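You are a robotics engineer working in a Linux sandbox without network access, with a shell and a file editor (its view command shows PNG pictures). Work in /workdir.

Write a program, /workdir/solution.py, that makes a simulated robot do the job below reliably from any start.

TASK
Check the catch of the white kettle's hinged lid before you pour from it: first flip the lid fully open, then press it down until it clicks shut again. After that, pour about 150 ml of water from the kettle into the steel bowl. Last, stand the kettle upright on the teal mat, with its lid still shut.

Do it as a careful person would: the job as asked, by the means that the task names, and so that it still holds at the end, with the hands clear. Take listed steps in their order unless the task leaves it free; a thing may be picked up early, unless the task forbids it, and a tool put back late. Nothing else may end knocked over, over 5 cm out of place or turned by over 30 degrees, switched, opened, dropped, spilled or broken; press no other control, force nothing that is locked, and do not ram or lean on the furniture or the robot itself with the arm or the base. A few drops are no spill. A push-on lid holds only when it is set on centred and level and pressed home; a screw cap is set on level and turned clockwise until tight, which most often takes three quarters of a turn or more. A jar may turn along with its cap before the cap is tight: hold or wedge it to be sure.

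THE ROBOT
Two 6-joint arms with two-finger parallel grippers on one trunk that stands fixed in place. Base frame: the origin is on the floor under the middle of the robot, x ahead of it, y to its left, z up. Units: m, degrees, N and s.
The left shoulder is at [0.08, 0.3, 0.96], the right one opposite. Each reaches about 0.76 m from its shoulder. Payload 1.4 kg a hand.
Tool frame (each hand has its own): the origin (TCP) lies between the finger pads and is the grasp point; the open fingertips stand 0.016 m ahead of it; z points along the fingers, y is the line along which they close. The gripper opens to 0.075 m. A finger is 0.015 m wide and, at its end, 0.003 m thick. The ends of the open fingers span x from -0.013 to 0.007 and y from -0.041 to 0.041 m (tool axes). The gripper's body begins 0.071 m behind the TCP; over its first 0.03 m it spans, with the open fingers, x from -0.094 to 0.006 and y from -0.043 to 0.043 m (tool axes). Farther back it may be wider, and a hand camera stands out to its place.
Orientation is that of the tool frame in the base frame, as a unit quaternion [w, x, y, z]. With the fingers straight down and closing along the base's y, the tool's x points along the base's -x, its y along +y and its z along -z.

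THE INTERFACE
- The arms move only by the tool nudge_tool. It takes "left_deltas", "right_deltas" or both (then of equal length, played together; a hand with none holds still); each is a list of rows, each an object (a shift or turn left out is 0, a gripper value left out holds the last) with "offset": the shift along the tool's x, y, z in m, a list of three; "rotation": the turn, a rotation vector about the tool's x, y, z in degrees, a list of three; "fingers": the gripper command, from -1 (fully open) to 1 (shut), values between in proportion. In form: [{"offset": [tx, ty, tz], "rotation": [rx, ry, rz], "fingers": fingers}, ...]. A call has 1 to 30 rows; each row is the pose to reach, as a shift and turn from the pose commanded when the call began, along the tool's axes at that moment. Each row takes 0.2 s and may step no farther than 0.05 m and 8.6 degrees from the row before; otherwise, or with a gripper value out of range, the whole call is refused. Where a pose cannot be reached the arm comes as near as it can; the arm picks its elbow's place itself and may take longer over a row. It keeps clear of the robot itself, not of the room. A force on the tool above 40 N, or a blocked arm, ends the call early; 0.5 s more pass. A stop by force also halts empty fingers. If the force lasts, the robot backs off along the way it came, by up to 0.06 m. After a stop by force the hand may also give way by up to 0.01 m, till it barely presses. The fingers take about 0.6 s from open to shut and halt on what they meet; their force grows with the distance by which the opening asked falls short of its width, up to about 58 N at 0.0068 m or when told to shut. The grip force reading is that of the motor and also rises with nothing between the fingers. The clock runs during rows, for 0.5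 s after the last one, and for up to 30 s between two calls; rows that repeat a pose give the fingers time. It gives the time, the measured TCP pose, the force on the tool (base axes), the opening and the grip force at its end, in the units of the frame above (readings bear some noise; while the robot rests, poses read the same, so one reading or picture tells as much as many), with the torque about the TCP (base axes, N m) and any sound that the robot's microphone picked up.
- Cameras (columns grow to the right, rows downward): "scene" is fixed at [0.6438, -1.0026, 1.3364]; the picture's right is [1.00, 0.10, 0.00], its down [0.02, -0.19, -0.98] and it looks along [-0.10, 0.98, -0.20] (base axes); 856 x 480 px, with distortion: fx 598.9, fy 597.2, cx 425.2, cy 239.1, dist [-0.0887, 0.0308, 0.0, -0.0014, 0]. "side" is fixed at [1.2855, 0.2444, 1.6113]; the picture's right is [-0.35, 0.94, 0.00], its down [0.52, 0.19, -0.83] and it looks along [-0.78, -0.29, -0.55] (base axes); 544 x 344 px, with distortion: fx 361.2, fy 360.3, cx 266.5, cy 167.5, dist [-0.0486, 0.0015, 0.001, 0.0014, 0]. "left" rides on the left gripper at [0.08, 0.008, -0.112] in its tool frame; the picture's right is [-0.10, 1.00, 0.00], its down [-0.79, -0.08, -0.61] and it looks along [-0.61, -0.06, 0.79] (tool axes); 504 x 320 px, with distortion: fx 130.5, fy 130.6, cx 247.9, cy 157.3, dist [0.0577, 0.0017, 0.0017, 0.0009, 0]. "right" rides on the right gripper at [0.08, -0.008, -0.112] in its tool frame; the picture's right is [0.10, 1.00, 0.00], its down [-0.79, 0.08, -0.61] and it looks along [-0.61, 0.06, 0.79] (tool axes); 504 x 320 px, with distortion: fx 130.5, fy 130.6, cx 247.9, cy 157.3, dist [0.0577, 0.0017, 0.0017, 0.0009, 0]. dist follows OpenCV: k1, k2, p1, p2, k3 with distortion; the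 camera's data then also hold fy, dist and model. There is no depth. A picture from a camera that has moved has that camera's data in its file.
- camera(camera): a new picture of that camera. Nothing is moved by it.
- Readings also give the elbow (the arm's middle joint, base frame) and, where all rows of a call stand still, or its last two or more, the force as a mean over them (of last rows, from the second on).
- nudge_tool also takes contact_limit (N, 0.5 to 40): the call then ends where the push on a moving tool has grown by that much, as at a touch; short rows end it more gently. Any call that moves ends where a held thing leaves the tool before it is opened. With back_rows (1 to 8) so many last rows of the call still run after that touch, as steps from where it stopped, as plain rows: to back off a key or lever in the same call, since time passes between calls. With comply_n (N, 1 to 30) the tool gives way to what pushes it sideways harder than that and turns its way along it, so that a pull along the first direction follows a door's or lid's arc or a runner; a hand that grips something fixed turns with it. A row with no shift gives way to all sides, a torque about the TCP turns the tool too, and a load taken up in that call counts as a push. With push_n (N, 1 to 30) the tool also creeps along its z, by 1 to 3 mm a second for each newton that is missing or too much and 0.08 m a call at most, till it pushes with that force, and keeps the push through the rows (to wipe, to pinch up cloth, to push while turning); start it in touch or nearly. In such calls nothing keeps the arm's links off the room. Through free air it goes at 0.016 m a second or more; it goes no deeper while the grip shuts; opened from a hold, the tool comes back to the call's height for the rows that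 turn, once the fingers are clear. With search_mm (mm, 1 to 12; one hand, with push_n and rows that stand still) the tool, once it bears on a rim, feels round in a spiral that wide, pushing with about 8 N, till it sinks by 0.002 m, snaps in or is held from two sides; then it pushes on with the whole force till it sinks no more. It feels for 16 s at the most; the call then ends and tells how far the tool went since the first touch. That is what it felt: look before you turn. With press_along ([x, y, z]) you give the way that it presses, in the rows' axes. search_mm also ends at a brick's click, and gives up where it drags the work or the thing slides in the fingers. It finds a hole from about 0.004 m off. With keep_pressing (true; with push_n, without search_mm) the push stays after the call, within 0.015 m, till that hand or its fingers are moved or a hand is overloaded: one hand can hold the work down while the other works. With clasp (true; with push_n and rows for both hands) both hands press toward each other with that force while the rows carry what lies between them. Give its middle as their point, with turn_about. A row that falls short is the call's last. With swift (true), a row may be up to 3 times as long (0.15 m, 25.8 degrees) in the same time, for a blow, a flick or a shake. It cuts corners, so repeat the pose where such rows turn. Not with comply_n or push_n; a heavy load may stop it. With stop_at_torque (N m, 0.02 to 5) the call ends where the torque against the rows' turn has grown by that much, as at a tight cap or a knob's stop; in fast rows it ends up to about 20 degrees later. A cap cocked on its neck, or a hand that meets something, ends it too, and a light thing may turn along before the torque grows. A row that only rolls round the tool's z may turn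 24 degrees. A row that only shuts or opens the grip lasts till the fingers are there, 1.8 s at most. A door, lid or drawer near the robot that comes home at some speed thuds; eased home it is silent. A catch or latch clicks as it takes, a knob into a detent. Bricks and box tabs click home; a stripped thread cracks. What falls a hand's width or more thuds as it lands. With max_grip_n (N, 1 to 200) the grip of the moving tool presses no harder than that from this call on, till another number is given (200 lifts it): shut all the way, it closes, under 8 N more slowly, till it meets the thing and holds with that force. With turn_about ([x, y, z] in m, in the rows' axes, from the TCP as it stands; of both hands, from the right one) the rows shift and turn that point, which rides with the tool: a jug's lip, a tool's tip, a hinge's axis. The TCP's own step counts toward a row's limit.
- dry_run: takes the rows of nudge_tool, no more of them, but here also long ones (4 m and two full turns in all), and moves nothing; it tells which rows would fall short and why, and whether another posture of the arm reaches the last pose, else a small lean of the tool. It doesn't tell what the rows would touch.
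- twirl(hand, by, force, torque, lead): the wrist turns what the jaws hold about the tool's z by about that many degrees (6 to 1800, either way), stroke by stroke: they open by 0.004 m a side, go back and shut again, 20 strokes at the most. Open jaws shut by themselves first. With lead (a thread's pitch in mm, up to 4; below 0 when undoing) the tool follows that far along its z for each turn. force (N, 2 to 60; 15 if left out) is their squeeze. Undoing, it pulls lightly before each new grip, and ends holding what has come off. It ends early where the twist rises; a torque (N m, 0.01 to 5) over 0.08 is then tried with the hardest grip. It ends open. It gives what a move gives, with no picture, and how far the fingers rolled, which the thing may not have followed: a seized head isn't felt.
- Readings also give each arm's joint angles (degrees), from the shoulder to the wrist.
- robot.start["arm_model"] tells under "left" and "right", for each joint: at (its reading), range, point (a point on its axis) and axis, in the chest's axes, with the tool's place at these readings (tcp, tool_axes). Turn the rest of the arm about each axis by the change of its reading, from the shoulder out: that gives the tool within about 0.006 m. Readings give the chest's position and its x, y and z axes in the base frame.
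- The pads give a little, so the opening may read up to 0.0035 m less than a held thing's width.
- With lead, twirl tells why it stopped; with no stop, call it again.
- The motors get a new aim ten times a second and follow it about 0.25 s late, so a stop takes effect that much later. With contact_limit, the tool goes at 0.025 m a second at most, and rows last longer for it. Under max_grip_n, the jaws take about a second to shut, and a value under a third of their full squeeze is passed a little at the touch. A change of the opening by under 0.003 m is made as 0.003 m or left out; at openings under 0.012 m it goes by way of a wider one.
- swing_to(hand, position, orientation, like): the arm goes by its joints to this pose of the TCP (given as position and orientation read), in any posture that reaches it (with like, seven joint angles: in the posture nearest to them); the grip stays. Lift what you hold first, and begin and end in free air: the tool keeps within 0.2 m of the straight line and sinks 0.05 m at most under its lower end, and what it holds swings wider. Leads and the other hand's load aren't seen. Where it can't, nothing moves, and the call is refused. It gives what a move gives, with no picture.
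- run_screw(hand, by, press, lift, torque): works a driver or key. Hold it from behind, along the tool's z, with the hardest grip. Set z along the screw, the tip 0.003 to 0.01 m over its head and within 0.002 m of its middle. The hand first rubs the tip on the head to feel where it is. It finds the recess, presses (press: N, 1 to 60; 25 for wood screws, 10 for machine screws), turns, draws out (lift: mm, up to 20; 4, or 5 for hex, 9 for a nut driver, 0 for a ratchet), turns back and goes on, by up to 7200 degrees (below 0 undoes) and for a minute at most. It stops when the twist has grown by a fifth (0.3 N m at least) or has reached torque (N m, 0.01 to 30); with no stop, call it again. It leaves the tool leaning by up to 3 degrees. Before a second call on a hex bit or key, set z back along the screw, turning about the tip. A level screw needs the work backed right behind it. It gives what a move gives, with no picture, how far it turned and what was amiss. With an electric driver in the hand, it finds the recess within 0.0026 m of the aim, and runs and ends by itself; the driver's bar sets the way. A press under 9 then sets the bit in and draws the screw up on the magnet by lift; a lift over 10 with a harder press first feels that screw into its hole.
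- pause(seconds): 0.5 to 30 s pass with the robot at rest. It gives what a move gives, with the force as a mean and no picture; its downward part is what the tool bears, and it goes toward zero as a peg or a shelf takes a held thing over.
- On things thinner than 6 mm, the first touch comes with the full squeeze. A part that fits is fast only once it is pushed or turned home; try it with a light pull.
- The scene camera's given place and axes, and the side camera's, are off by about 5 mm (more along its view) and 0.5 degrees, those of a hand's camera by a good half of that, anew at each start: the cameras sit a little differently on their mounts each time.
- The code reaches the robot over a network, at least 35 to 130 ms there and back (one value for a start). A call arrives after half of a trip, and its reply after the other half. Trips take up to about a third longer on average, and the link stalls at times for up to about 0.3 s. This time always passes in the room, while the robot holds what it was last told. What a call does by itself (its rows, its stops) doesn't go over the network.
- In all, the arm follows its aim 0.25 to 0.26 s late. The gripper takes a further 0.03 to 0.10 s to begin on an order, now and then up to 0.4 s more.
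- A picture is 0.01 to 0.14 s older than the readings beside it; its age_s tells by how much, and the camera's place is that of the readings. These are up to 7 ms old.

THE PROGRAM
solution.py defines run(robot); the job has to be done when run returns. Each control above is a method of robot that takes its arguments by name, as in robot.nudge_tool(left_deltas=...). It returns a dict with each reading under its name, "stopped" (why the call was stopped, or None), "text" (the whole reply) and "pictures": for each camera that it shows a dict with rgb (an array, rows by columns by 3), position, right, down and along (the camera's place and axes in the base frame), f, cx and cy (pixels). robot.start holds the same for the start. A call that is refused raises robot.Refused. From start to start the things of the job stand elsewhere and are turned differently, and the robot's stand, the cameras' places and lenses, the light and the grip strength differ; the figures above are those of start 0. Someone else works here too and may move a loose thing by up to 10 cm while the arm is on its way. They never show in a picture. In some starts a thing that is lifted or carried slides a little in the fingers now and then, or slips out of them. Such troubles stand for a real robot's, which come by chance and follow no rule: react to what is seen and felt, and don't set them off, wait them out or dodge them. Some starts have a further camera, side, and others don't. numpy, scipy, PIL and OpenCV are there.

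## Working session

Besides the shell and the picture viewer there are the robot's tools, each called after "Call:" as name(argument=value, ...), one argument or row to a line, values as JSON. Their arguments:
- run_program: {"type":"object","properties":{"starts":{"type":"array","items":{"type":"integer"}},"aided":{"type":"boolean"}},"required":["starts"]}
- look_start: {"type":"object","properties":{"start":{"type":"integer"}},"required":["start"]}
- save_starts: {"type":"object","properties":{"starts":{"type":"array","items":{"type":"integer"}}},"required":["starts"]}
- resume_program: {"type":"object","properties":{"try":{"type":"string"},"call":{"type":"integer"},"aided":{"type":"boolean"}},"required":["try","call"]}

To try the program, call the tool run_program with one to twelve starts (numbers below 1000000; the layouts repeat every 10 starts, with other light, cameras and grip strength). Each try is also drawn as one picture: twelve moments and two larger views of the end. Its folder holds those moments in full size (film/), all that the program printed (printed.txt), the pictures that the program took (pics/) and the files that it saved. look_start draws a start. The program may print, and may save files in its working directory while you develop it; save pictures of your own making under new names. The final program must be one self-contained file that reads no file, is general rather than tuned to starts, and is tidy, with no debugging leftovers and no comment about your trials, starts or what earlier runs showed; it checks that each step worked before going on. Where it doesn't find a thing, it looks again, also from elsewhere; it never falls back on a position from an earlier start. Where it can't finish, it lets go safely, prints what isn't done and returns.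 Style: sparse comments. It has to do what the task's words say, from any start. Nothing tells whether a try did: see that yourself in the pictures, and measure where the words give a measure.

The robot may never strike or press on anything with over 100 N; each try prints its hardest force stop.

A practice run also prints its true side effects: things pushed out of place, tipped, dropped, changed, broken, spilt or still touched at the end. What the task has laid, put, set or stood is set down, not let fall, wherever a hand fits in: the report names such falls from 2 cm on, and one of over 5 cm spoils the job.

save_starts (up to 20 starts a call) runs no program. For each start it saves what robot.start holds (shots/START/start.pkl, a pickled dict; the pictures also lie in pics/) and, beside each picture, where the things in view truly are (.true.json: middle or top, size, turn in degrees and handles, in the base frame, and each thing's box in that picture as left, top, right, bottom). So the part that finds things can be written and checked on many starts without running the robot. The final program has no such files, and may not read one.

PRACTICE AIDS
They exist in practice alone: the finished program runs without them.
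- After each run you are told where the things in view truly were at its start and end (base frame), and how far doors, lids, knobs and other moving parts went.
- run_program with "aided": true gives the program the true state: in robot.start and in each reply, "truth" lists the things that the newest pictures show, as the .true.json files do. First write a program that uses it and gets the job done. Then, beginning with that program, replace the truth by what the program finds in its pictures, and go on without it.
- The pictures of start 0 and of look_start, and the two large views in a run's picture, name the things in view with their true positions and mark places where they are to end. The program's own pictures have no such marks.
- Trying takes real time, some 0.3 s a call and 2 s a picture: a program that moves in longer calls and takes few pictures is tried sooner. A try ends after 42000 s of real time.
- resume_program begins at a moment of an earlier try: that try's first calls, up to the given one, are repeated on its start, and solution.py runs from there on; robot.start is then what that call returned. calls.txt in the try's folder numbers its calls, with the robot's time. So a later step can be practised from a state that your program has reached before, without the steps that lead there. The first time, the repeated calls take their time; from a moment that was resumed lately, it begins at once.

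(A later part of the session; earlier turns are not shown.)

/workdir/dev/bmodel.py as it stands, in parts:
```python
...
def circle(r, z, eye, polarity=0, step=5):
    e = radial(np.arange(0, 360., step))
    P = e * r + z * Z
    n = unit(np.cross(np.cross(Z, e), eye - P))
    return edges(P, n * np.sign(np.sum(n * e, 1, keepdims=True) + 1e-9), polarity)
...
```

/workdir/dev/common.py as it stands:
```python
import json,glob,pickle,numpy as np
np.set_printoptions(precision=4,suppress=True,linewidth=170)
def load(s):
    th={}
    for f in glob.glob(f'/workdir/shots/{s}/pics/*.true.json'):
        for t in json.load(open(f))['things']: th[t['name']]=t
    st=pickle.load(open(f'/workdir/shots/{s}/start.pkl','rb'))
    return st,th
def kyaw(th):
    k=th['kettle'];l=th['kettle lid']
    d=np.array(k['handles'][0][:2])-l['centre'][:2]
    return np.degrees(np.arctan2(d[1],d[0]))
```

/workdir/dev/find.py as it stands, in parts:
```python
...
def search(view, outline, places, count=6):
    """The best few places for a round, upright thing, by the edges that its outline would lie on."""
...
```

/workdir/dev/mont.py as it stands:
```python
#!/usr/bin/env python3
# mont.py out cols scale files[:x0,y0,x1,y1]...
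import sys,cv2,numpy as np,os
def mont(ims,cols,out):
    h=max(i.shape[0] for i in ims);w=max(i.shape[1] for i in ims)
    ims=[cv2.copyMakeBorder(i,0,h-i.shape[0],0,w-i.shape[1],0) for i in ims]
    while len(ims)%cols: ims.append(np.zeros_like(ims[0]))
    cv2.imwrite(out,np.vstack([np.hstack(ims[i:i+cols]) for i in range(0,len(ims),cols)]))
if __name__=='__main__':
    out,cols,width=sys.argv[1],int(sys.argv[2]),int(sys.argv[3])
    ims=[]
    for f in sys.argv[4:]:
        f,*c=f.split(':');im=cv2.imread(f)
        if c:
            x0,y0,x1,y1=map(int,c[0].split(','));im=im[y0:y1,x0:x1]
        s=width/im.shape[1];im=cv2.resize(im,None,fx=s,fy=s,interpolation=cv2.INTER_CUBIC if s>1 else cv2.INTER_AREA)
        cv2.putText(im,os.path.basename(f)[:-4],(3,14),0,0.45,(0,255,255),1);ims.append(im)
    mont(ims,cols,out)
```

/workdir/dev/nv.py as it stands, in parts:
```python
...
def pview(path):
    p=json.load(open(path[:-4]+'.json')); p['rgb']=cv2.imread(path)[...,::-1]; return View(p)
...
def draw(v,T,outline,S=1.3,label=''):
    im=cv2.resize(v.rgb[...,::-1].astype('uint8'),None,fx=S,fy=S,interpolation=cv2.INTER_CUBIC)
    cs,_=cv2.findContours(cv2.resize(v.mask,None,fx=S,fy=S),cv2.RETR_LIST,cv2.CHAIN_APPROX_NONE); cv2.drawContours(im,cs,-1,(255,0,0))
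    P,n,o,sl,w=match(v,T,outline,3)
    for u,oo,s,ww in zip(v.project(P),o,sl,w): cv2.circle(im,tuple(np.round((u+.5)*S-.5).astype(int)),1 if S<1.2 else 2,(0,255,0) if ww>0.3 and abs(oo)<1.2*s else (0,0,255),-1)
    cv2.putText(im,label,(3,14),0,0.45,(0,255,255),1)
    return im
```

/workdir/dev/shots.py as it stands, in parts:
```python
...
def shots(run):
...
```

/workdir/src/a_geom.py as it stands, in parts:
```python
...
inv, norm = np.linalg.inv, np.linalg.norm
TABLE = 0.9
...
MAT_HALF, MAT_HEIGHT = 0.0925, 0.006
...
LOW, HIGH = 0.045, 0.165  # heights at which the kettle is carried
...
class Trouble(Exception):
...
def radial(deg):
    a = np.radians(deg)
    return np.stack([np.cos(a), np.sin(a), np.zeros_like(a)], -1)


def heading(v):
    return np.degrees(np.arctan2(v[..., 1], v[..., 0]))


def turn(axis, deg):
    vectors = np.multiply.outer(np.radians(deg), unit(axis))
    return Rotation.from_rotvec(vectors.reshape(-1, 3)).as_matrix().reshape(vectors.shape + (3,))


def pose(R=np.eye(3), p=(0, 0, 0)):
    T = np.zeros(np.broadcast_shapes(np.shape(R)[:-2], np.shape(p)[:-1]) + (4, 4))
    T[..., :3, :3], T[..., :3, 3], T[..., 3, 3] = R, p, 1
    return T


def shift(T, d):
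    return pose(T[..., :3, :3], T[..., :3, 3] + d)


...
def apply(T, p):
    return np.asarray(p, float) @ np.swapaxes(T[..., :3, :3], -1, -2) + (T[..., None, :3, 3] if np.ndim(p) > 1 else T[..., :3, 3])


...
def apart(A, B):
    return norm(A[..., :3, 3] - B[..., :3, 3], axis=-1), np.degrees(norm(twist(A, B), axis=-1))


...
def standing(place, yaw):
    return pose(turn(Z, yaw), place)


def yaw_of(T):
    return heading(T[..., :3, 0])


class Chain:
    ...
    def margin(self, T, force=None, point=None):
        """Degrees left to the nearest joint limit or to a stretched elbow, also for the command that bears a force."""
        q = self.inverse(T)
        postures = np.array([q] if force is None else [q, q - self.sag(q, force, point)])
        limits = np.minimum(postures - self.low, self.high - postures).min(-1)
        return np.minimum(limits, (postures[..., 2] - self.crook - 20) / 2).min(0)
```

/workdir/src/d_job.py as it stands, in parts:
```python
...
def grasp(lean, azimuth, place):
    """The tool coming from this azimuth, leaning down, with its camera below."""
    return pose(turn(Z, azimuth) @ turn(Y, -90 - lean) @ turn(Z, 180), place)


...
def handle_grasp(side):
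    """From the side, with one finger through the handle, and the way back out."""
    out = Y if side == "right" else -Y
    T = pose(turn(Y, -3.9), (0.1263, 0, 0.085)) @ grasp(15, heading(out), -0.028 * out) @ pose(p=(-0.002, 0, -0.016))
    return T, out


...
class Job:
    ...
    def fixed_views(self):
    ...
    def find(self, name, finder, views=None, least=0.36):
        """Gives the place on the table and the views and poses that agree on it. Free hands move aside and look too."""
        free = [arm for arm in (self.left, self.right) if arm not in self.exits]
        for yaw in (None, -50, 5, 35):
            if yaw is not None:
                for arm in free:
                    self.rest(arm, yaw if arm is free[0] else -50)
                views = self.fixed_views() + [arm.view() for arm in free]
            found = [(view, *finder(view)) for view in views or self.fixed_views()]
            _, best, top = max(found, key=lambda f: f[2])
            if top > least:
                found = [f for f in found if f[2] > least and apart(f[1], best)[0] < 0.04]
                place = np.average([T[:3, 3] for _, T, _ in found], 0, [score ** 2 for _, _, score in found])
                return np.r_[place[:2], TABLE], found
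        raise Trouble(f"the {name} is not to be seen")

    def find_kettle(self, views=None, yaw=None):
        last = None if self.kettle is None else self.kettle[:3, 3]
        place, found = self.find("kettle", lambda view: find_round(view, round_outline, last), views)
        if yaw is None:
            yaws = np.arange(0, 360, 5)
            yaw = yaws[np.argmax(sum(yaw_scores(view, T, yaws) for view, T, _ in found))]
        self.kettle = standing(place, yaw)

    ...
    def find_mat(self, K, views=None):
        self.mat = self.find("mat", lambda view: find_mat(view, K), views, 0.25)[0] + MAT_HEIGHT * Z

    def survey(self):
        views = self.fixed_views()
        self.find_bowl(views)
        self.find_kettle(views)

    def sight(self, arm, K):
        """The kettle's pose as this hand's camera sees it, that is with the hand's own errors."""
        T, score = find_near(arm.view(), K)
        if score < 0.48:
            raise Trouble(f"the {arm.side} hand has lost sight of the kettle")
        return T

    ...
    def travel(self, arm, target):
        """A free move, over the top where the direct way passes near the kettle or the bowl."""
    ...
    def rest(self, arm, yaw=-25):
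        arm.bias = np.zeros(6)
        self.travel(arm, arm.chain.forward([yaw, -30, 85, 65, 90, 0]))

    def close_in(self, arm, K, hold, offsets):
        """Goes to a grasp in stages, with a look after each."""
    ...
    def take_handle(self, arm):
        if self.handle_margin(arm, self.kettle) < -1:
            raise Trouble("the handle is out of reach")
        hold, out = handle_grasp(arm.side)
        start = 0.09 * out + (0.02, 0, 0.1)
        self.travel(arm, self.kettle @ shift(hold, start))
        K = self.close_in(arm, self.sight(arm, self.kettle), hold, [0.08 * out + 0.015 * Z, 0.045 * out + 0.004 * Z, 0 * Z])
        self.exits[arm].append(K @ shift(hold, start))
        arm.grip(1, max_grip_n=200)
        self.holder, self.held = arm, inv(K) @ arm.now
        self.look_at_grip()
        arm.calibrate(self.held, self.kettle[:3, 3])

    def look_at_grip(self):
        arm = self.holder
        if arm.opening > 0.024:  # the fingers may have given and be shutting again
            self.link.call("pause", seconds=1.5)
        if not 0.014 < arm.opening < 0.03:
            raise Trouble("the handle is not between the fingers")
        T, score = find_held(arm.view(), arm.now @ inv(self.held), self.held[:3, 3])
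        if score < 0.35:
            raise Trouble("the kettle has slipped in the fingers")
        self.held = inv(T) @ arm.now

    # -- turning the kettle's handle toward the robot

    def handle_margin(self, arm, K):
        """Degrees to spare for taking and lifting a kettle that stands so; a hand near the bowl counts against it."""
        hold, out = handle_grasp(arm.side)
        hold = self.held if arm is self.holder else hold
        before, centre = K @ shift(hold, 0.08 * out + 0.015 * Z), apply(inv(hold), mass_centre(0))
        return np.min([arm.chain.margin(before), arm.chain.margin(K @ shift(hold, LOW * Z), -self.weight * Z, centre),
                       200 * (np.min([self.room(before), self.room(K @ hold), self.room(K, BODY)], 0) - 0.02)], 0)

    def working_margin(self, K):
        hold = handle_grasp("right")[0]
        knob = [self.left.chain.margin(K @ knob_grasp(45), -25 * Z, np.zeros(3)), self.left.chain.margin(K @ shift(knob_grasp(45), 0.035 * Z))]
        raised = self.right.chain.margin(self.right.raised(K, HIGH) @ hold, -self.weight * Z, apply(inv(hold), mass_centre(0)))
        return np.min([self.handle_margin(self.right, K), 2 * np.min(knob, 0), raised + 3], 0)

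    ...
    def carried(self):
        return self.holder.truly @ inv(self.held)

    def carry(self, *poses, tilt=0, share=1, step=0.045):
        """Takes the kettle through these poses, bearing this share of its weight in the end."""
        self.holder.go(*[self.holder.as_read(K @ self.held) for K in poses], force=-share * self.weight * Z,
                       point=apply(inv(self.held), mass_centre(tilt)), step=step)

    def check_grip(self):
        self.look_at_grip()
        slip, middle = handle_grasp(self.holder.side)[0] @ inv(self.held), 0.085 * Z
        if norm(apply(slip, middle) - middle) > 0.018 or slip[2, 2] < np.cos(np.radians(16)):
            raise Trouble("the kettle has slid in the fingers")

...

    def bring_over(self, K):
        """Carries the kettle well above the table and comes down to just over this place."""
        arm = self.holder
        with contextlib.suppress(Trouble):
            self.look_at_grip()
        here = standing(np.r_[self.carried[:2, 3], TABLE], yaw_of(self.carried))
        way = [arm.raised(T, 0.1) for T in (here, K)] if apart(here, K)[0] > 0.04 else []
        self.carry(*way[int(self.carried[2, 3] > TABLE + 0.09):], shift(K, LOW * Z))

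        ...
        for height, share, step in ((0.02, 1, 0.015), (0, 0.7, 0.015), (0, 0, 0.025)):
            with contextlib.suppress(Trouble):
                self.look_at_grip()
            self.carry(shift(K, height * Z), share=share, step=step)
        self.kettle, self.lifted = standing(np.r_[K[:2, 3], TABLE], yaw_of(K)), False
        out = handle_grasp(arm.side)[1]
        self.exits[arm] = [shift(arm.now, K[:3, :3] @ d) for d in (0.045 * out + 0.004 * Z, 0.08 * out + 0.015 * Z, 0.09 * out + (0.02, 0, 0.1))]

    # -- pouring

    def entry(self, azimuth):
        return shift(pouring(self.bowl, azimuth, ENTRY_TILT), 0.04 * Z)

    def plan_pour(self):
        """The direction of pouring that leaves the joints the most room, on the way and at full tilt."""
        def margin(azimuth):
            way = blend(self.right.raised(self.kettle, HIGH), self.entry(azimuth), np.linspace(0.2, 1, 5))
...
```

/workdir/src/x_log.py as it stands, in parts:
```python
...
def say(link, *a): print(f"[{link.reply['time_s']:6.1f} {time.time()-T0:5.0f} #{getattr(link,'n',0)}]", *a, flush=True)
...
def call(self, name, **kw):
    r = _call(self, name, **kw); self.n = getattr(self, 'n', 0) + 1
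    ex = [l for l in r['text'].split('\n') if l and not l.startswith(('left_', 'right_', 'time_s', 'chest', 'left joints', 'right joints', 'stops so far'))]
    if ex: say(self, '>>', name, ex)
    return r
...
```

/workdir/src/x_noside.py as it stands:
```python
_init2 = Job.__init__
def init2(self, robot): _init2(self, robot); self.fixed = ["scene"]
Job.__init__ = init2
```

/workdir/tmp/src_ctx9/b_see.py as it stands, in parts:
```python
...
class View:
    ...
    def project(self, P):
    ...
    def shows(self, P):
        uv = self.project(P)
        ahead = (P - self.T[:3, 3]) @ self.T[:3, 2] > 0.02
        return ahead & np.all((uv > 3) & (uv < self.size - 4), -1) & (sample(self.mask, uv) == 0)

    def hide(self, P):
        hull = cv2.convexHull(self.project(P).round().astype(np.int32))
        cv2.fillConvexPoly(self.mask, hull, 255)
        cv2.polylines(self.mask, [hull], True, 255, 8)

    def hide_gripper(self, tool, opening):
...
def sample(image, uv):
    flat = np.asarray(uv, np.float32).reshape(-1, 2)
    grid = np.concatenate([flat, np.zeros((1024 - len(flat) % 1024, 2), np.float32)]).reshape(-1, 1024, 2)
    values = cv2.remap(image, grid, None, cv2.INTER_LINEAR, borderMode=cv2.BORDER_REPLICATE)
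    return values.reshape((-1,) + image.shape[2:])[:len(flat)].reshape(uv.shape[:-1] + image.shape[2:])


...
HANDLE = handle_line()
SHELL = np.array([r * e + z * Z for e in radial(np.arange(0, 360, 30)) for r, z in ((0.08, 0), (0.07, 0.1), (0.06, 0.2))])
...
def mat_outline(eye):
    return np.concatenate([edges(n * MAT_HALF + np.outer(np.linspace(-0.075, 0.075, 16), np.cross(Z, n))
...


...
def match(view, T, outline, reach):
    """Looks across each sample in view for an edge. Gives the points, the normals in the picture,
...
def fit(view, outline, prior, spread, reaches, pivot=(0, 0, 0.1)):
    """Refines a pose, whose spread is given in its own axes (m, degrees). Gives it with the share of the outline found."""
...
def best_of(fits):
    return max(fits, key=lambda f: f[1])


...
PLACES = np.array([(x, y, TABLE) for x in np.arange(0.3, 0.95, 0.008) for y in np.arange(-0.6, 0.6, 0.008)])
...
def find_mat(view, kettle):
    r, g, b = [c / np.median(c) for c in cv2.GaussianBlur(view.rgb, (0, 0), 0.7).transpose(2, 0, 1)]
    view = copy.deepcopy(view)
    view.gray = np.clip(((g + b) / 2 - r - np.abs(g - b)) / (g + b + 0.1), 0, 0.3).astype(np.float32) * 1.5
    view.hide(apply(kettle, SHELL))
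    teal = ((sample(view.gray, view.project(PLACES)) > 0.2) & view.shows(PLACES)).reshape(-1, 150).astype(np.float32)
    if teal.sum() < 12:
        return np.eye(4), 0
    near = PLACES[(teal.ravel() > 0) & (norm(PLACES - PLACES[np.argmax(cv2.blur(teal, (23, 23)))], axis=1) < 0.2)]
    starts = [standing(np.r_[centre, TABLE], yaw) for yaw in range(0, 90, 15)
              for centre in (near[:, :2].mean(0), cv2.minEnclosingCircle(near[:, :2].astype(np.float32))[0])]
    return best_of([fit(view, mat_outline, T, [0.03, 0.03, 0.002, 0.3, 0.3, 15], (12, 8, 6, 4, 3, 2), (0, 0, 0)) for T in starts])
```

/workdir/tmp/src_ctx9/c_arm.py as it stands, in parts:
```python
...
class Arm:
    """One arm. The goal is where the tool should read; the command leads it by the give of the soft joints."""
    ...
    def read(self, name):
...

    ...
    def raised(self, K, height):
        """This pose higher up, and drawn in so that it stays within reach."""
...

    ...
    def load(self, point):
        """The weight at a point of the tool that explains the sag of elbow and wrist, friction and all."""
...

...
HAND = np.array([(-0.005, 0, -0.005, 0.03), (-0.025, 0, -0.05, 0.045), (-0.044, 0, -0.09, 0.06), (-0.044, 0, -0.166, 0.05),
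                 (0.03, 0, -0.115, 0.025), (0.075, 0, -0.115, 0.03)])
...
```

```bash
cd /workdir/runs/044_start109; python3 -c "
import cv2,numpy as np
ims=[cv2.imread('pics/'+n+'.png') for n in ['247_scene','251_left','252_right','256_left','257_right','261_left','262_right']]
print([i.shape for i in ims])
a=ims[0]; rest=[np.hstack(ims[i:i+2]) for i in (1,3,5)]
W=max(a.shape[1],rest[0].shape[1])
cv2.imwrite('/tmp/o.png',np.vstack([np.pad(i,((0,0),(0,W-i.shape[1]),(0,0))) for i in [a]+rest]))"; cat pics/247_scene.json; cd ..; for d in 044_start*; do python3 -c "
import json,glob;f=sorted(glob.glob('$d/pics/*scene.json'))[0];j=json.load(open(f));print('$d',j['position'])"; done; ls ../shots | wc -l; ls ../shots/*/pics/*side.png | wc -l
```

```text
[(480, 856, 3), (320, 504, 3), (320, 504, 3), (320, 504, 3), (320, 504, 3), (320, 504, 3), (320, 504, 3)]
{"position": [1.038, -0.7788, 1.4716], "right": [0.7379, 0.6749, 0.0], "down": [0.2618, -0.2862, -0.9217], "along": [-0.6221, 0.6801, -0.3879], "f": 472.3, "cx": 425.2, "cy": 239.1, "fy": 471.0, "dist": [-0.0887, 0.0308, 0.0, -0.0014, 0], "model": "radial", "age_s": 0.076}044_start100 [0.7217, -0.9825, 1.3668]
044_start101 [0.3543, -0.9418, 1.4927]
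044_start103 [1.2619, -0.4541, 1.5029]
044_start104 [0.7402, -0.9779, 1.3171]
044_start106 [1.4463, 0.1013, 1.4334]
044_start107 [0.868, -0.894, 1.3916]
044_start108 [1.4409, 0.1589, 1.3814]
044_start109 [1.038, -0.7788, 1.4716]
044_start142 [1.2929, -0.5422, 1.5126]
044_start165 [1.3264, -0.4445, 1.3484]
044_start173 [1.1714, -0.5902, 1.5192]
044_start215 [1.2908, 0.2466, 1.5119]
19
19
```

View /tmp/o.png

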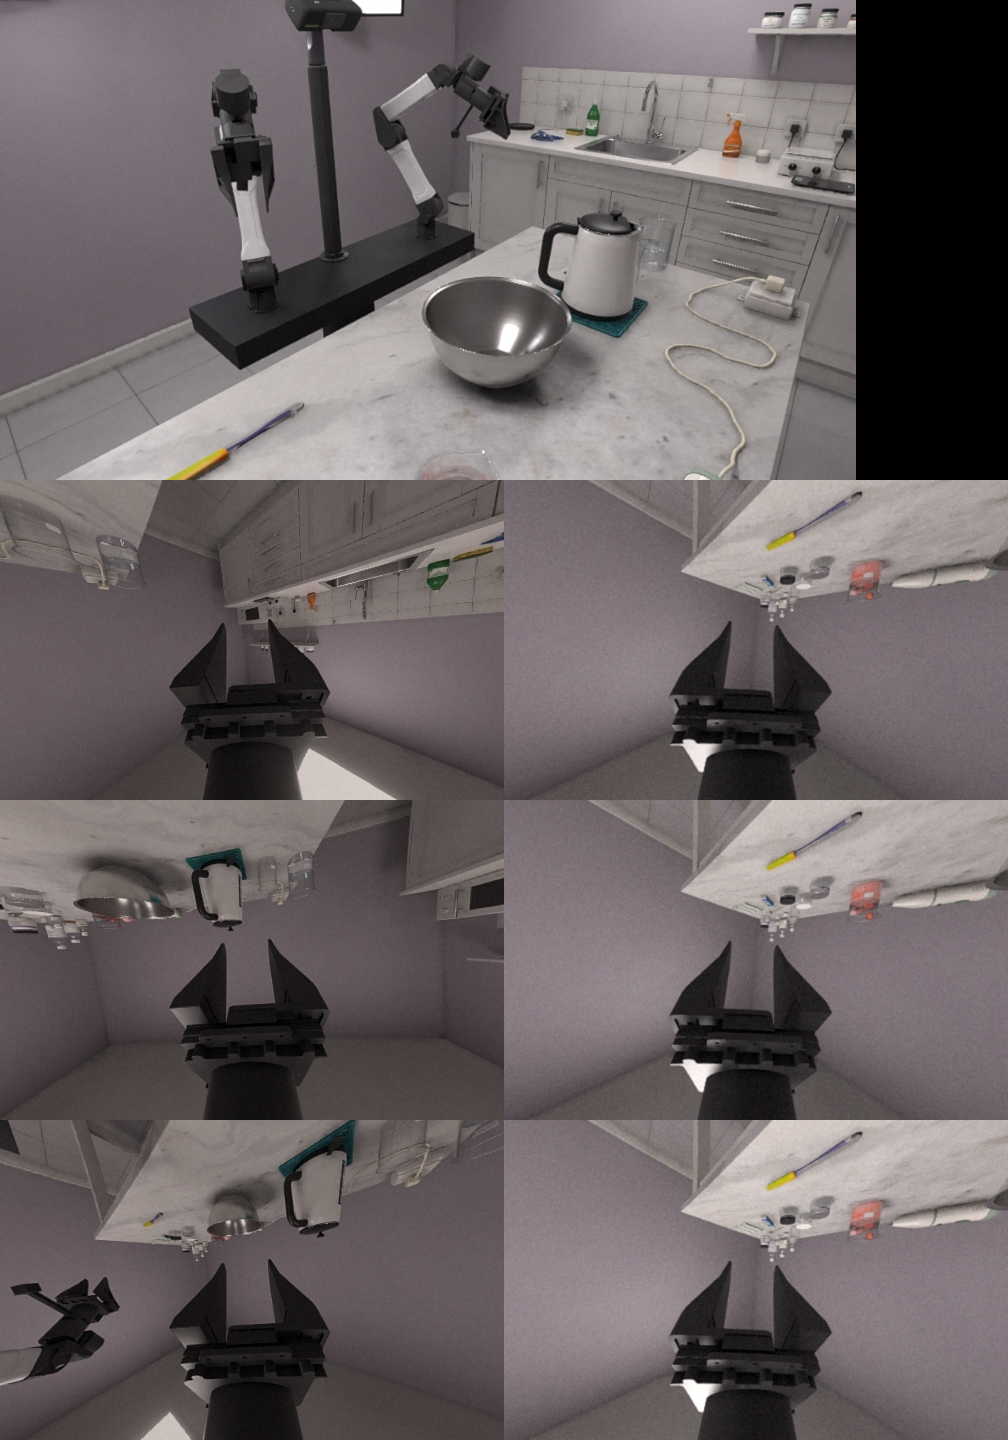

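```bash
cd /workdir/dev; cat nv.py; cat > t_mat2.py <<'EOF'
import sys; sys.path.insert(0,'/workdir/dev')
from nv import *
d='/workdir/runs/044_start109/pics/'
K=standing((0.697,0.175,0.9),-150); ims=[]
for n in ['247_scene','256_left','261_left']:
    v=pview(d+n+'.png'); T,s=find_mat(v,K); print(n,T[:3,3].round(3),round(yaw_of(T)),round(s,2))
    r, g, b = [c / np.median(c) for c in cv2.GaussianBlur(v.rgb, (0, 0), 0.7).transpose(2, 0, 1)]
    w=copy.deepcopy(v); w.gray = np.clip(((g + b) / 2 - r - np.abs(g - b)) / (g + b + 0.1), 0, 0.3).astype(np.float32) * 1.5; w.hide(apply(K,SHELL))
    teal=((sample(w.gray, w.project(PLACES)) > 0.2) & w.shows(PLACES)); print(teal.sum(), PLACES[teal].mean(0) if teal.any() else '')
    T,s=best_of([fit(w, mat_outline, standing((0.698,0.172,0.9),y), [0.03, 0.03, 0.002, 0.3, 0.3, 15], (12, 8, 6, 4, 3, 2), (0, 0, 0)) for y in range(0,90,15)]); print('  prior',T[:3,3].round(3),round(yaw_of(T)),round(s,2))
    im=cv2.cvtColor((w.gray*500).clip(0,255).astype('uint8'),cv2.COLOR_GRAY2BGR); im[w.mask>0,2]=120
    E=mat_outline(apply(inv(T),v.T[:3,3]))
    for u in v.project(apply(T,E[:,:3])): cv2.circle(im,tuple(np.round(u).astype(int)),0,(0,255,0),-1)
    c=v.project(K[:3,3]).astype(int); im=np.pad(im,((100,100),(100,100),(0,0)))[c[1]:c[1]+200,c[0]:c[0]+200]; ims.append(cv2.resize(im,None,fx=2.5,fy=2.5,interpolation=cv2.INTER_NEAREST))
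cv2.imwrite('/tmp/o.png',np.hstack(ims))
EOF
python3 t_mat2.py
python3 - <<'EOF'
import sys; sys.path.insert(0,'/workdir/dev')
from nv import *
import pickle
src=''.join(open('/workdir/src/'+f).read() for f in ('a_geom.py','b_see.py','c_arm.py','d_job.py')); g={}; exec(src,g)
st=pickle.load(open(sorted(__import__('glob').glob('/workdir/shots/*/start.pkl'))[0],'rb'))
ch=g['Chain'](st,'left'); print(ch.low,ch.high)
S=[s for s in pickle.load(open('/workdir/runs/044_start142/shots.pkl','rb')) if s['tag']=='grip' and s['n'] in (207,218,239,241,283)]
for s in S:
    held=inv(s['K'])@s['tool']; print(s['n'],held[:3].round(2).tolist(), 'cam clearance',((apply(held,g['HAND'][:,:3]))[:,2]-g['HAND'][:,3]).min().round(3))
    for place in ((0.707,0.144,0.906),(0.456,0.256,0.9)):
        yaws=np.arange(110,271,10); K=standing(place,yaws)
        print('  ',np.round(ch.margin(K@held,-11*Z,apply(inv(held),(0.012,0,0.06)))).astype(int))
print('  ',yaws)
EOF
```

```text
import sys; sys.path.insert(0,'/workdir/dev')
for f in ('a_geom.py','b_see.py'): exec(open('/workdir/src/'+f).read())
from common import *
from mont import mont
ALL=[0,1,2,3,4,5,6,7,8,9,10,11,13,14,15,16,17,18,19]
def pview(path):
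    p=json.load(open(path[:-4]+'.json')); p['rgb']=cv2.imread(path)[...,::-1]; return View(p)
def trueK(th): return standing(th['kettle lid']['centre'][:2]+[0.9],kyaw(th))
def draw(v,T,outline,S=1.3,label=''):
    im=cv2.resize(v.rgb[...,::-1].astype('uint8'),None,fx=S,fy=S,interpolation=cv2.INTER_CUBIC)
    cs,_=cv2.findContours(cv2.resize(v.mask,None,fx=S,fy=S),cv2.RETR_LIST,cv2.CHAIN_APPROX_NONE); cv2.drawContours(im,cs,-1,(255,0,0))
    P,n,o,sl,w=match(v,T,outline,3)
    for u,oo,s,ww in zip(v.project(P),o,sl,w): cv2.circle(im,tuple(np.round((u+.5)*S-.5).astype(int)),1 if S<1.2 else 2,(0,255,0) if ww>0.3 and abs(oo)<1.2*s else (0,0,255),-1)
    cv2.putText(im,label,(3,14),0,0.45,(0,255,255),1)
    return im
247_scene [0.735 0.201 0.9  ] 80 0.17
31 [0.7733 0.2302 0.9   ]
  prior [0.693 0.191 0.9  ] 1 0.64
256_left [0.726 0.111 0.9  ] 41 0.12
52 [0.6892 0.0526 0.9   ]
  prior [0.673 0.131 0.9  ] -11 0.19
261_left [0.69 0.14 0.9 ] 29 0.11
54 [0.657  0.0643 0.9   ]
  prior [0.692 0.154 0.9  ] 30 0.11
[-148.  -88.    2.  -88.    2. -118.] [173. 118. 175.  88. 178. 118.]
207 [[0.04, -1.0, 0.02, 0.12], [-0.27, 0.01, 0.96, 0.01], [-0.96, -0.05, -0.27, 0.09]] cam clearance 0.018
   [-83 -81 -78 -74 -68 -58 -41 -11  12  20  23  24  23  20  16  10  -2]
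   [-89 -88 -84 -66 -55 -49 -42 -29   0   9  24  25  24  26  29  34  41]
218 [[-0.01, -0.76, -0.65, 0.12], [0.28, -0.62, 0.73, 0.0], [-0.96, -0.18, 0.22, 0.14]] cam clearance 0.012
   [-80 -75 -66 -44 -26 -10  -2  -1   0   1   4   8  13  19  13 -11 -11]
   [ -84 -102  -88  -80  -75  -76  -89  -43   -9   -1    0    2   -6  -12  -18  -30  -51]
239 [[-0.2, -0.78, -0.6, 0.12], [0.44, -0.62, 0.65, 0.01], [-0.88, -0.14, 0.46, 0.14]] cam clearance -0.011
   [-64 -57 -46 -32 -39 -36 -32 -29 -27 -24 -20 -16 -10  -4   5 -11 -11]
   [ -73 -101  -92  -85  -81  -82  -98  -88  -77  -67  -60  -56  -54  -53  -54  -56  -61]
241 [[-0.39, -0.69, -0.61, 0.13], [0.7, -0.65, 0.29, -0.01], [-0.6, -0.31, 0.74, 0.2]] cam clearance 0.039
   [-31 -23 -17 -33 -40 -43 -45 -45 -45 -43 -40 -36 -30 -14 -12 -19 -27]
   [-72 -79 -83 -85 -87 -90 -93 -95 -96 -94 -89 -85 -82 -78 -76 -74 -70]
283 [[0.03, -0.98, -0.2, 0.12], [0.04, -0.2, 0.98, 0.01], [-1.0, -0.04, 0.04, 0.12]] cam clearance 0.008
   [-99 -98 -96 -95 -95 -88 -37  10  24  24  23  24  27  27  22  15   4]
   [-104 -103  -95  -79  -69  -61  -60  -55  -56   12   10   10   11   15   18   19   22]
   [110 120 130 140 150 160 170 180 190 200 210 220 230 240 250 260 270]
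```

View /tmp/o.png

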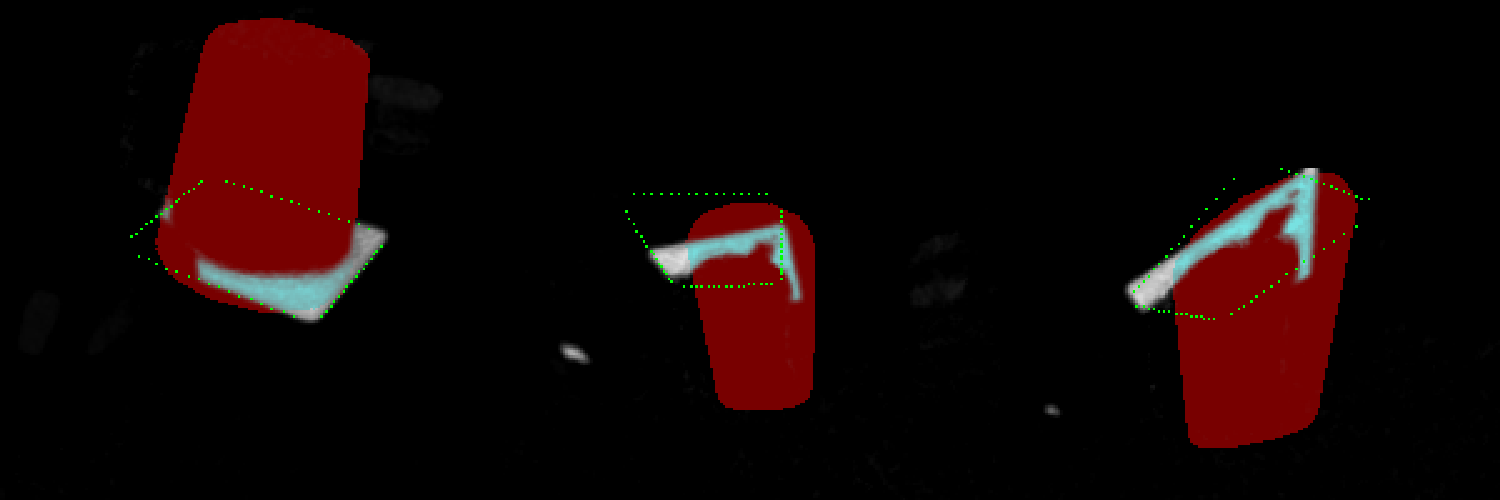

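```bash
cd /workdir/runs; python3 - <<'EOF'
import glob,re,numpy as np
n=0
for d in sorted(glob.glob('0[234]*_start*')):
    try: L=open(d+'/log.txt').read().split('\n')
    except: continue
    prev=None; t_take=None; lifted=None; ctx=''
    for l in L:
        m=re.match(r'\[\s*([\d.]+)',l)
        if not m: continue
        t=float(m[1])
        if '== take_handle' in l: t_take=t
        if '==' in l: ctx=l.split('==')[1].split()[0]
        if re.search(r'go . F -(7|8)\.\d',l) and (lifted is None or t-lifted>8) and ctx not in('bring_over',): lifted=t
        g=re.search(r'grip (.) ([\d.]+) ([\d.]+) held \[(.*?)\] \[(.*?)\].* K \[(.*?)\]',l)
        if g:
            p=np.array(g[4].split(),float); z=np.array(g[5].split(),float)
            if prev and prev[3]==g[1] and t_take is not None and t_take<=prev[0] and (abs(p[2]-prev[1][2])>0.010 or np.linalg.norm(z-prev[2])>0.17):
                print(d,g[1],f"between {prev[0]-(lifted or 0):5.1f} and {t-(lifted or 0):5.1f} s after lift-off; dz {1000*(p[2]-prev[1][2]):.0f} turn {57*np.linalg.norm(z-prev[2]):.0f} after '{ctx}' Kz {g[6].split()[2]} gap {prev[4]}->{g[3]}")
            prev=(t,p,z,g[1],g[3])
EOF
```

```text
027_start101 l between  -3.0 and   3.5 s after lift-off; dz 21 turn 10 after 'take_handle' Kz 0.943 gap 0.0209->0.0209
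027_start101 l between   3.5 and  34.5 s after lift-off; dz -19 turn 10 after 'start_over' Kz 0.900 gap 0.0209->0.0209
027_start110 l between  -2.8 and   3.5 s after lift-off; dz 21 turn 10 after 'take_handle' Kz 0.931 gap 0.0206->0.0209
027_start110 l between   3.5 and  42.1 s after lift-off; dz -23 turn 11 after 'start_over' Kz 0.900 gap 0.0209->0.0212
033_start142 l between  -2.6 and   3.4 s after lift-off; dz 26 turn 9 after 'take_handle' Kz 0.935 gap 0.0213->0.0217
033_start142 l between   3.4 and  37.7 s after lift-off; dz -26 turn 10 after 'start_over' Kz 0.900 gap 0.0217->0.0213
038_start119 r between  11.4 and 131.7 s after lift-off; dz 13 turn 8 after 'lift' Kz 1.095 gap 0.0209->0.0194
038_start121 r between  11.6 and 124.8 s after lift-off; dz 15 turn 10 after 'lift' Kz 1.093 gap 0.0208->0.0192
038_start126 r between  -3.0 and   3.5 s after lift-off; dz 21 turn 5 after 'take_handle' Kz 0.927 gap 0.0209->0.0216
038_start126 r between   3.5 and  36.6 s after lift-off; dz -22 turn 5 after 'start_over' Kz 0.899 gap 0.0216->0.0209
038_start126 r between  15.0 and 142.6 s after lift-off; dz 11 turn 7 after 'lift' Kz 1.094 gap 0.0209->0.0198
038_start142 r between  15.6 and 135.6 s after lift-off; dz 11 turn 9 after 'lift' Kz 1.095 gap 0.0213->0.0199
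041_start173 r between  -2.6 and   3.3 s after lift-off; dz 30 turn 12 after 'check_lid' Kz 0.923 gap 0.0208->0.0216
041_start173 r between   3.3 and  34.2 s after lift-off; dz -30 turn 14 after 'start_over' Kz 0.900 gap 0.0216->0.021
042_start101 l between  -3.0 and   3.6 s after lift-off; dz 25 turn 13 after 'take_handle' Kz 0.939 gap 0.0209->0.0212
042_start165 l between  -2.9 and   3.5 s after lift-off; dz 16 turn 5 after 'take_handle' Kz 0.947 gap 0.0211->0.0208
043_start208 r between  -2.4 and   3.1 s after lift-off; dz 19 turn 9 after 'check_lid' Kz 0.940 gap 0.021->0.021
043_start208 r between   3.1 and  36.3 s after lift-off; dz -19 turn 8 after 'start_over' Kz 0.900 gap 0.021->0.0206
043_start215 l between  -2.5 and   3.2 s after lift-off; dz 16 turn 1 after 'take_handle' Kz 0.949 gap 0.0209->0.0212
043_start215 l between   3.3 and  36.9 s after lift-off; dz -22 turn 3 after 'start_over' Kz 0.908 gap 0.0209->0.0212
043_start215 l between  -2.5 and   3.2 s after lift-off; dz 23 turn 7 after 'take_handle' Kz 0.927 gap 0.0212->0.0212
043_start215 l between   3.2 and  32.5 s after lift-off; dz -17 turn 6 after 'start_over' Kz 0.899 gap 0.0212->0.0209
043_start215 l between   3.2 and  24.0 s after lift-off; dz 23 turn 22 after 'set_down' Kz 0.922 gap 0.0209->0.0212
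044_start107 r between  -2.4 and   5.2 s after lift-off; dz 25 turn 15 after 'check_lid' Kz 0.945 gap 0.0213->0.0216
044_start107 r between  13.3 and  39.0 s after lift-off; dz -33 turn 12 after 'start_over' Kz 0.900 gap 0.0216->0.0221
044_start142 l between   3.4 and  10.8 s after lift-off; dz 49 turn 49 after 'bring_over' Kz 0.948 gap 0.021->0.0217
044_start142 l between  10.8 and  30.0 s after lift-off; dz -1 turn 15 after 'bring_over' Kz 0.938 gap 0.0217->0.022
044_start142 l between  30.0 and  33.5 s after lift-off; dz 61 turn 26 after 'bring_over' Kz 0.877 gap 0.022->0.0217
044_start142 l between  33.5 and  65.4 s after lift-off; dz -104 turn 78 after 'start_over' Kz 0.905 gap 0.0217->0.0206
044_start142 l between  -2.7 and   5.3 s after lift-off; dz 21 turn 20 after 'take_handle' Kz 0.952 gap 0.0206->0.0213
044_start173 r between  -2.6 and   3.3 s after lift-off; dz 29 turn 16 after 'check_lid' Kz 0.956 gap 0.0213->0.0222
044_start173 r between  12.3 and  36.3 s after lift-off; dz -33 turn 18 after 'start_over' Kz 0.899 gap 0.0218->0.021
```

```bash
cd /workdir/dev; cat > t_slip3.py <<'EOF'
import sys; sys.path.insert(0,'/workdir/dev')
from nv import *
import pickle,glob
d=sys.argv[1]; ns=list(map(int,sys.argv[2:]))
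S=[s for s in pickle.load(open(d+'/shots.pkl','rb')) if s['tag']=='grip' and s['n'] in ns]
fs=sorted(glob.glob(d+'/pics/*.png')); calls=[l.split() for l in open(d+'/calls.txt')]
cams=[int(c[0]) for c in calls if c[-1]=='camera']; fs=[f for f in fs if not f.split('/')[-1].startswith('000')]
ims=[]
for s in S:
    c=[f for f in fs if f.endswith(s['camera']+'.png')]
    f=min(c,key=lambda f:norm(np.array(json.load(open(f[:-4]+'.json'))['position'])-apply(s['tool'],(0.08,0.008 if s['camera']=='left' else -0.008,-0.112))))
    v=pview(f); v.hide_gripper(s['tool'],s['gap']); held=inv(s['K'])@s['tool']
    ims.append(draw(v,s['K'],kettle_outline,1.3,f"{s['n']} {held[:3,3].round(3)}"))
mont(ims,2,'/tmp/o.png')
EOF
python3 t_slip3.py /workdir/runs/044_start142 207 218 239 241
```

```text
(no output)
```

View /tmp/o.png

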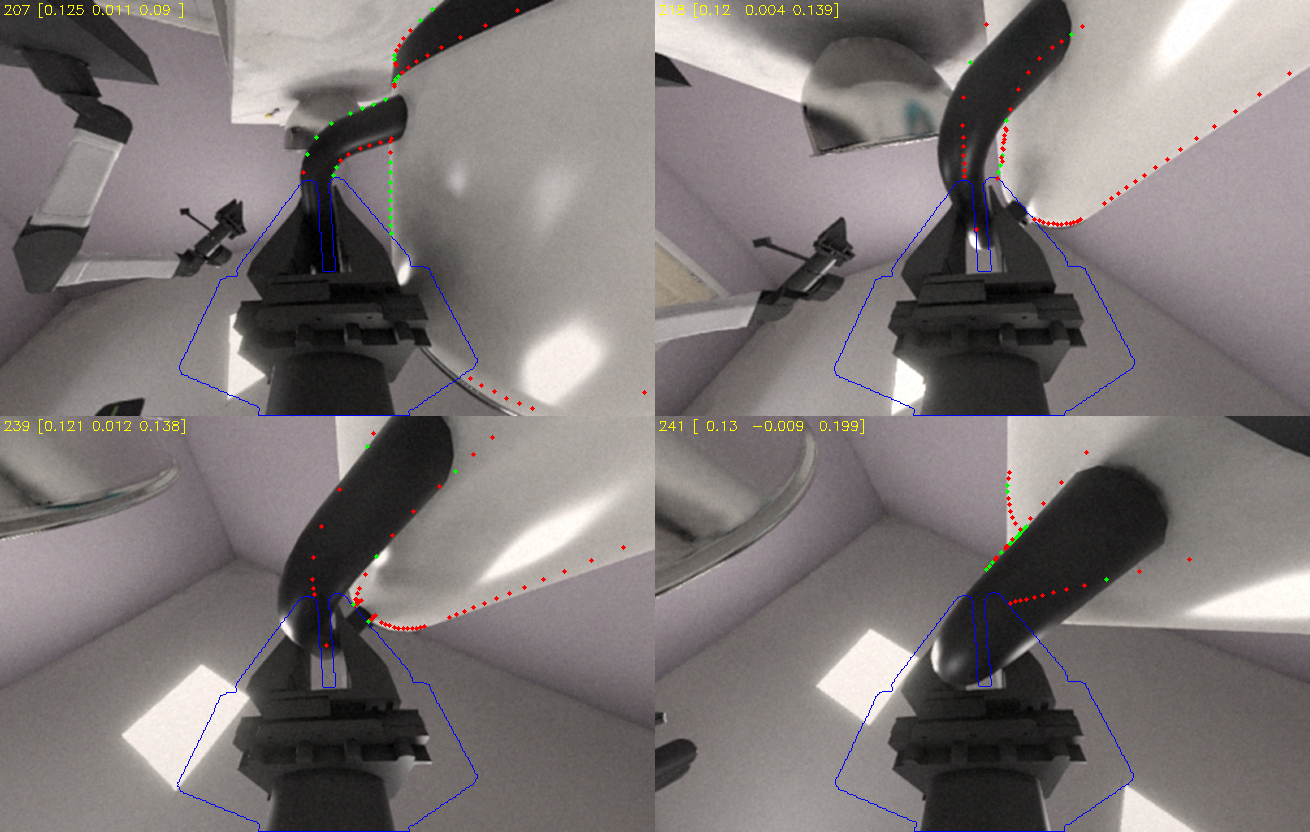

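```bash
cd /workdir/src; python3 - <<'EOF'
s=open('d_job.py').read()
def rep(a,b):
    global s
    assert s.count(a)==1,(s.count(a),a)
    s=s.replace(a,b)
rep('''    """From the side, with one finger through the handle, and the way back out."""
    out = Y if side == "right" else -Y
    T = pose(turn(Y, -3.9), (0.1263, 0, 0.085)) @ grasp(15, heading(out), -0.028 * out) @ pose(p=(-0.002, 0, -0.016))
    return T, out
''','''    """From the side, with one finger through the handle."""
    out = Y if side == "right" else -Y
    return pose(turn(Y, -3.9), (0.1263, 0, 0.085)) @ grasp(15, heading(out), -0.028 * out) @ pose(p=(-0.002, 0, -0.016))


def way_out(hold):
    """Offsets in the kettle's frame that draw the finger out of the handle."""
    out = radial(heading(-hold[:3, 2]))
    return [0.045 * out + 0.004 * Z, 0.08 * out + 0.015 * Z, 0.09 * out + (0.02, 0, 0.1)]
''')
rep('''        hold, out = handle_grasp(arm.side)
        start = 0.09 * out + (0.02, 0, 0.1)
        self.travel(arm, self.kettle @ shift(hold, start))
        K = self.close_in(arm, self.sight(arm, self.kettle), hold, [0.08 * out + 0.015 * Z, 0.045 * out + 0.004 * Z, 0 * Z])
        self.exits[arm].append(K @ shift(hold, start))
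''','''        hold = handle_grasp(arm.side)
        near, far, above = way_out(hold)
        self.travel(arm, self.kettle @ shift(hold, above))
        K = self.close_in(arm, self.sight(arm, self.kettle), hold, [far, near, 0 * Z])
        self.exits[arm].append(K @ shift(hold, above))
''')
rep('''        if score < 0.35:
            raise Trouble("the kettle has slipped in the fingers")
        self.held = inv(T) @ arm.now
''','''        held = inv(T) @ arm.now
        if score < 0.35 or norm(HANDLE - held[:3, 3], axis=1).min() > 0.025 or np.min(apply(held, HAND[:, :3])[:, 2] - HAND[:, 3]) < -0.005:
            raise Trouble("the kettle has slipped in the fingers")
        self.held = held

    def follow_grip(self):
        with contextlib.suppress(Trouble):
            self.look_at_grip()
''')
rep('''        hold, out = handle_grasp(arm.side)
        hold = self.held if arm is self.holder else hold
        before, centre = K @ shift(hold, 0.08 * out + 0.015 * Z), apply''','''        hold = self.held if arm is self.holder else handle_grasp(arm.side)
        before, centre = K @ shift(hold, way_out(hold)[1]), apply''')
rep('''handle_grasp("right")[0]''','''handle_grasp("right")''')
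rep('''handle_grasp(self.holder.side)[0]''','''handle_grasp(self.holder.side)''')
a=s.index("    def bring_over("); b=s.index("    # -- pouring")
s=s[:a]+'''    def suited(self, K):
        """This pose of the kettle, turned as far as the present grip calls for."""
        turns = np.arange(-50, 51, 5)
        spots = K @ standing((0, 0, 0), turns)
        return spots[np.argmax(np.minimum(self.handle_margin(self.holder, spots), 4) - 0.1 * np.abs(turns))]

    def bring_over(self, K):
        """Carries the kettle well above the table and comes down to just over this place."""
        arm = self.holder
        self.follow_grip()
        here = standing(np.r_[self.carried[:2, 3], TABLE], yaw_of(self.carried))
        if apart(here, K)[0] > 0.06:
            climb = [arm.raised(here, 0.1)] if self.carried[2, 3] < TABLE + 0.09 else []
            self.carry(*climb, arm.raised(self.suited(K), 0.1))
            self.follow_grip()
            self.carry(arm.raised(self.suited(K), 0.1), shift(self.suited(K), LOW * Z))
        else:
            self.carry(shift(self.suited(K), LOW * Z))

    def set_down(self, K):
        self.follow_grip()
        arm, K = self.holder, self.suited(K)
        self.carry(shift(K, 0.02 * Z), step=0.015)
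        self.carry(K, share=0.7, step=0.015)
        self.carry(K, share=0, step=0.025)
        self.kettle, self.lifted = standing(np.r_[K[:2, 3], TABLE], yaw_of(K)), False
        self.exits[arm] = [shift(arm.now, K[:3, :3] @ d) for d in way_out(self.held)]

'''+s[b:]
rep('''        views = self.fixed_views()
        self.find_kettle(views, yaw_of(self.kettle))
        self.find_mat(self.kettle, views)
        return norm''','''        views = self.fixed_views()
        self.find_kettle(views, yaw_of(self.kettle))
        self.find_mat(self.kettle, views)
        return norm''')
rep('''        self.mat = self.find("mat", lambda view: find_mat(view, K), views, 0.25)[0] + MAT_HEIGHT * Z
''','''        try:
            self.mat = self.find("mat", lambda view: find_mat(view, K), views, 0.25)[0] + MAT_HEIGHT * Z
        except Trouble:
            if self.mat is None or norm(self.mat[:2] - K[:2, 3]) > 0.06:  # else the kettle covers it
                raise
''')
open('d_job.py','w').write(s)
s=open('b_see.py').read()
rep('''    starts = [standing(np.r_[centre, TABLE], yaw) for yaw in range(0, 90, 15)
              for centre in (near[:, :2].mean(0), cv2.minEnclosingCircle(near[:, :2].astype(np.float32))[0])]
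''','''    centres = [near[:, :2].mean(0), cv2.minEnclosingCircle(near[:, :2].astype(np.float32))[0], kettle[:2, 3]]
    starts = [standing(np.r_[centre, TABLE], yaw) for yaw in range(0, 90, 15) for centre in centres]
''')
open('b_see.py','w').write(s)
EOF
grep -n "handle_grasp" *.py
cat > x_slip.py <<'EOF'
RNG = np.random.default_rng(); DUE = [None, 0]
_lift = Job.lift
def lift(self):
    if DUE[1] < 2 and (self.poured > 0 or RNG.random() < 0.25): DUE[0] = int(RNG.integers(6, 15)) if self.poured > 0 else int(RNG.integers(5, 12))
    _lift(self)
Job.lift = lift
_hop = Arm.hop
def hop(self, T):
    _hop(self, T)
    if DUE[0] is not None and self.opening < 0.024:
        DUE[0] -= 1
        if DUE[0] <= 0:
            DUE[0] = None; DUE[1] += 1; gap = RNG.uniform(0.034, 0.044); key = self.side + '_deltas'
            self.link.call('nudge_tool', **{key: [{'fingers': 1 - 2 * gap / 0.075}, {'fingers': 1}]})
            _hop(self, T); say(self.link, 'OFF injected', round(gap, 3), self.opening)
Arm.hop = hop
EOF
./mk.sh x_log.py x_dry.py x_noside.py x_slip.py
cd ../dev; python3 - <<'EOF'
from nv import *
import pickle,glob
src=''.join(open('/workdir/src/'+f).read() for f in ('a_geom.py','b_see.py','c_arm.py','d_job.py')); g={}; exec(src,g)
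r=[]
for d in sorted(glob.glob('/workdir/runs/04[1234]_start*')):
    for s in pickle.load(open(d+'/shots.pkl','rb')):
        if s['tag']=='grip':
            held=inv(s['K'])@s['tool']; r.append((norm(HANDLE-held[:3,3],axis=1).min(),np.min(apply(held,g['HAND'][:,:3])[:,2]-g['HAND'][:,3])))
r=np.array(r); print(len(r),np.percentile(r,[0,1,50,99,100],axis=0).round(4), np.sort(r[:,0])[-6:], np.sort(r[:,1])[:8])
EOF
```

```text
d_job.py:14:def handle_grasp(side):
d_job.py:226:        hold = handle_grasp(arm.side)
d_job.py:256:        hold = self.held if arm is self.holder else handle_grasp(arm.side)
d_job.py:262:        hold = handle_grasp("right")
d_job.py:406:        slip, middle = handle_grasp(self.holder.side) @ inv(self.held), 0.085 * Z
x_exp2.py:4:    job.holder, job.held = R, handle_grasp('right')[0]; job.look_at_grip()
754 [[ 0.0011 -0.0105]
 [ 0.0017  0.0061]
 [ 0.0096  0.0167]
 [ 0.015   0.0258]
 [ 0.0339  0.0394]] [0.0154 0.0155 0.0161 0.0166 0.0178 0.0339] [-0.0105  0.0012  0.0013  0.0018  0.0031  0.0033  0.0058  0.0061]
```

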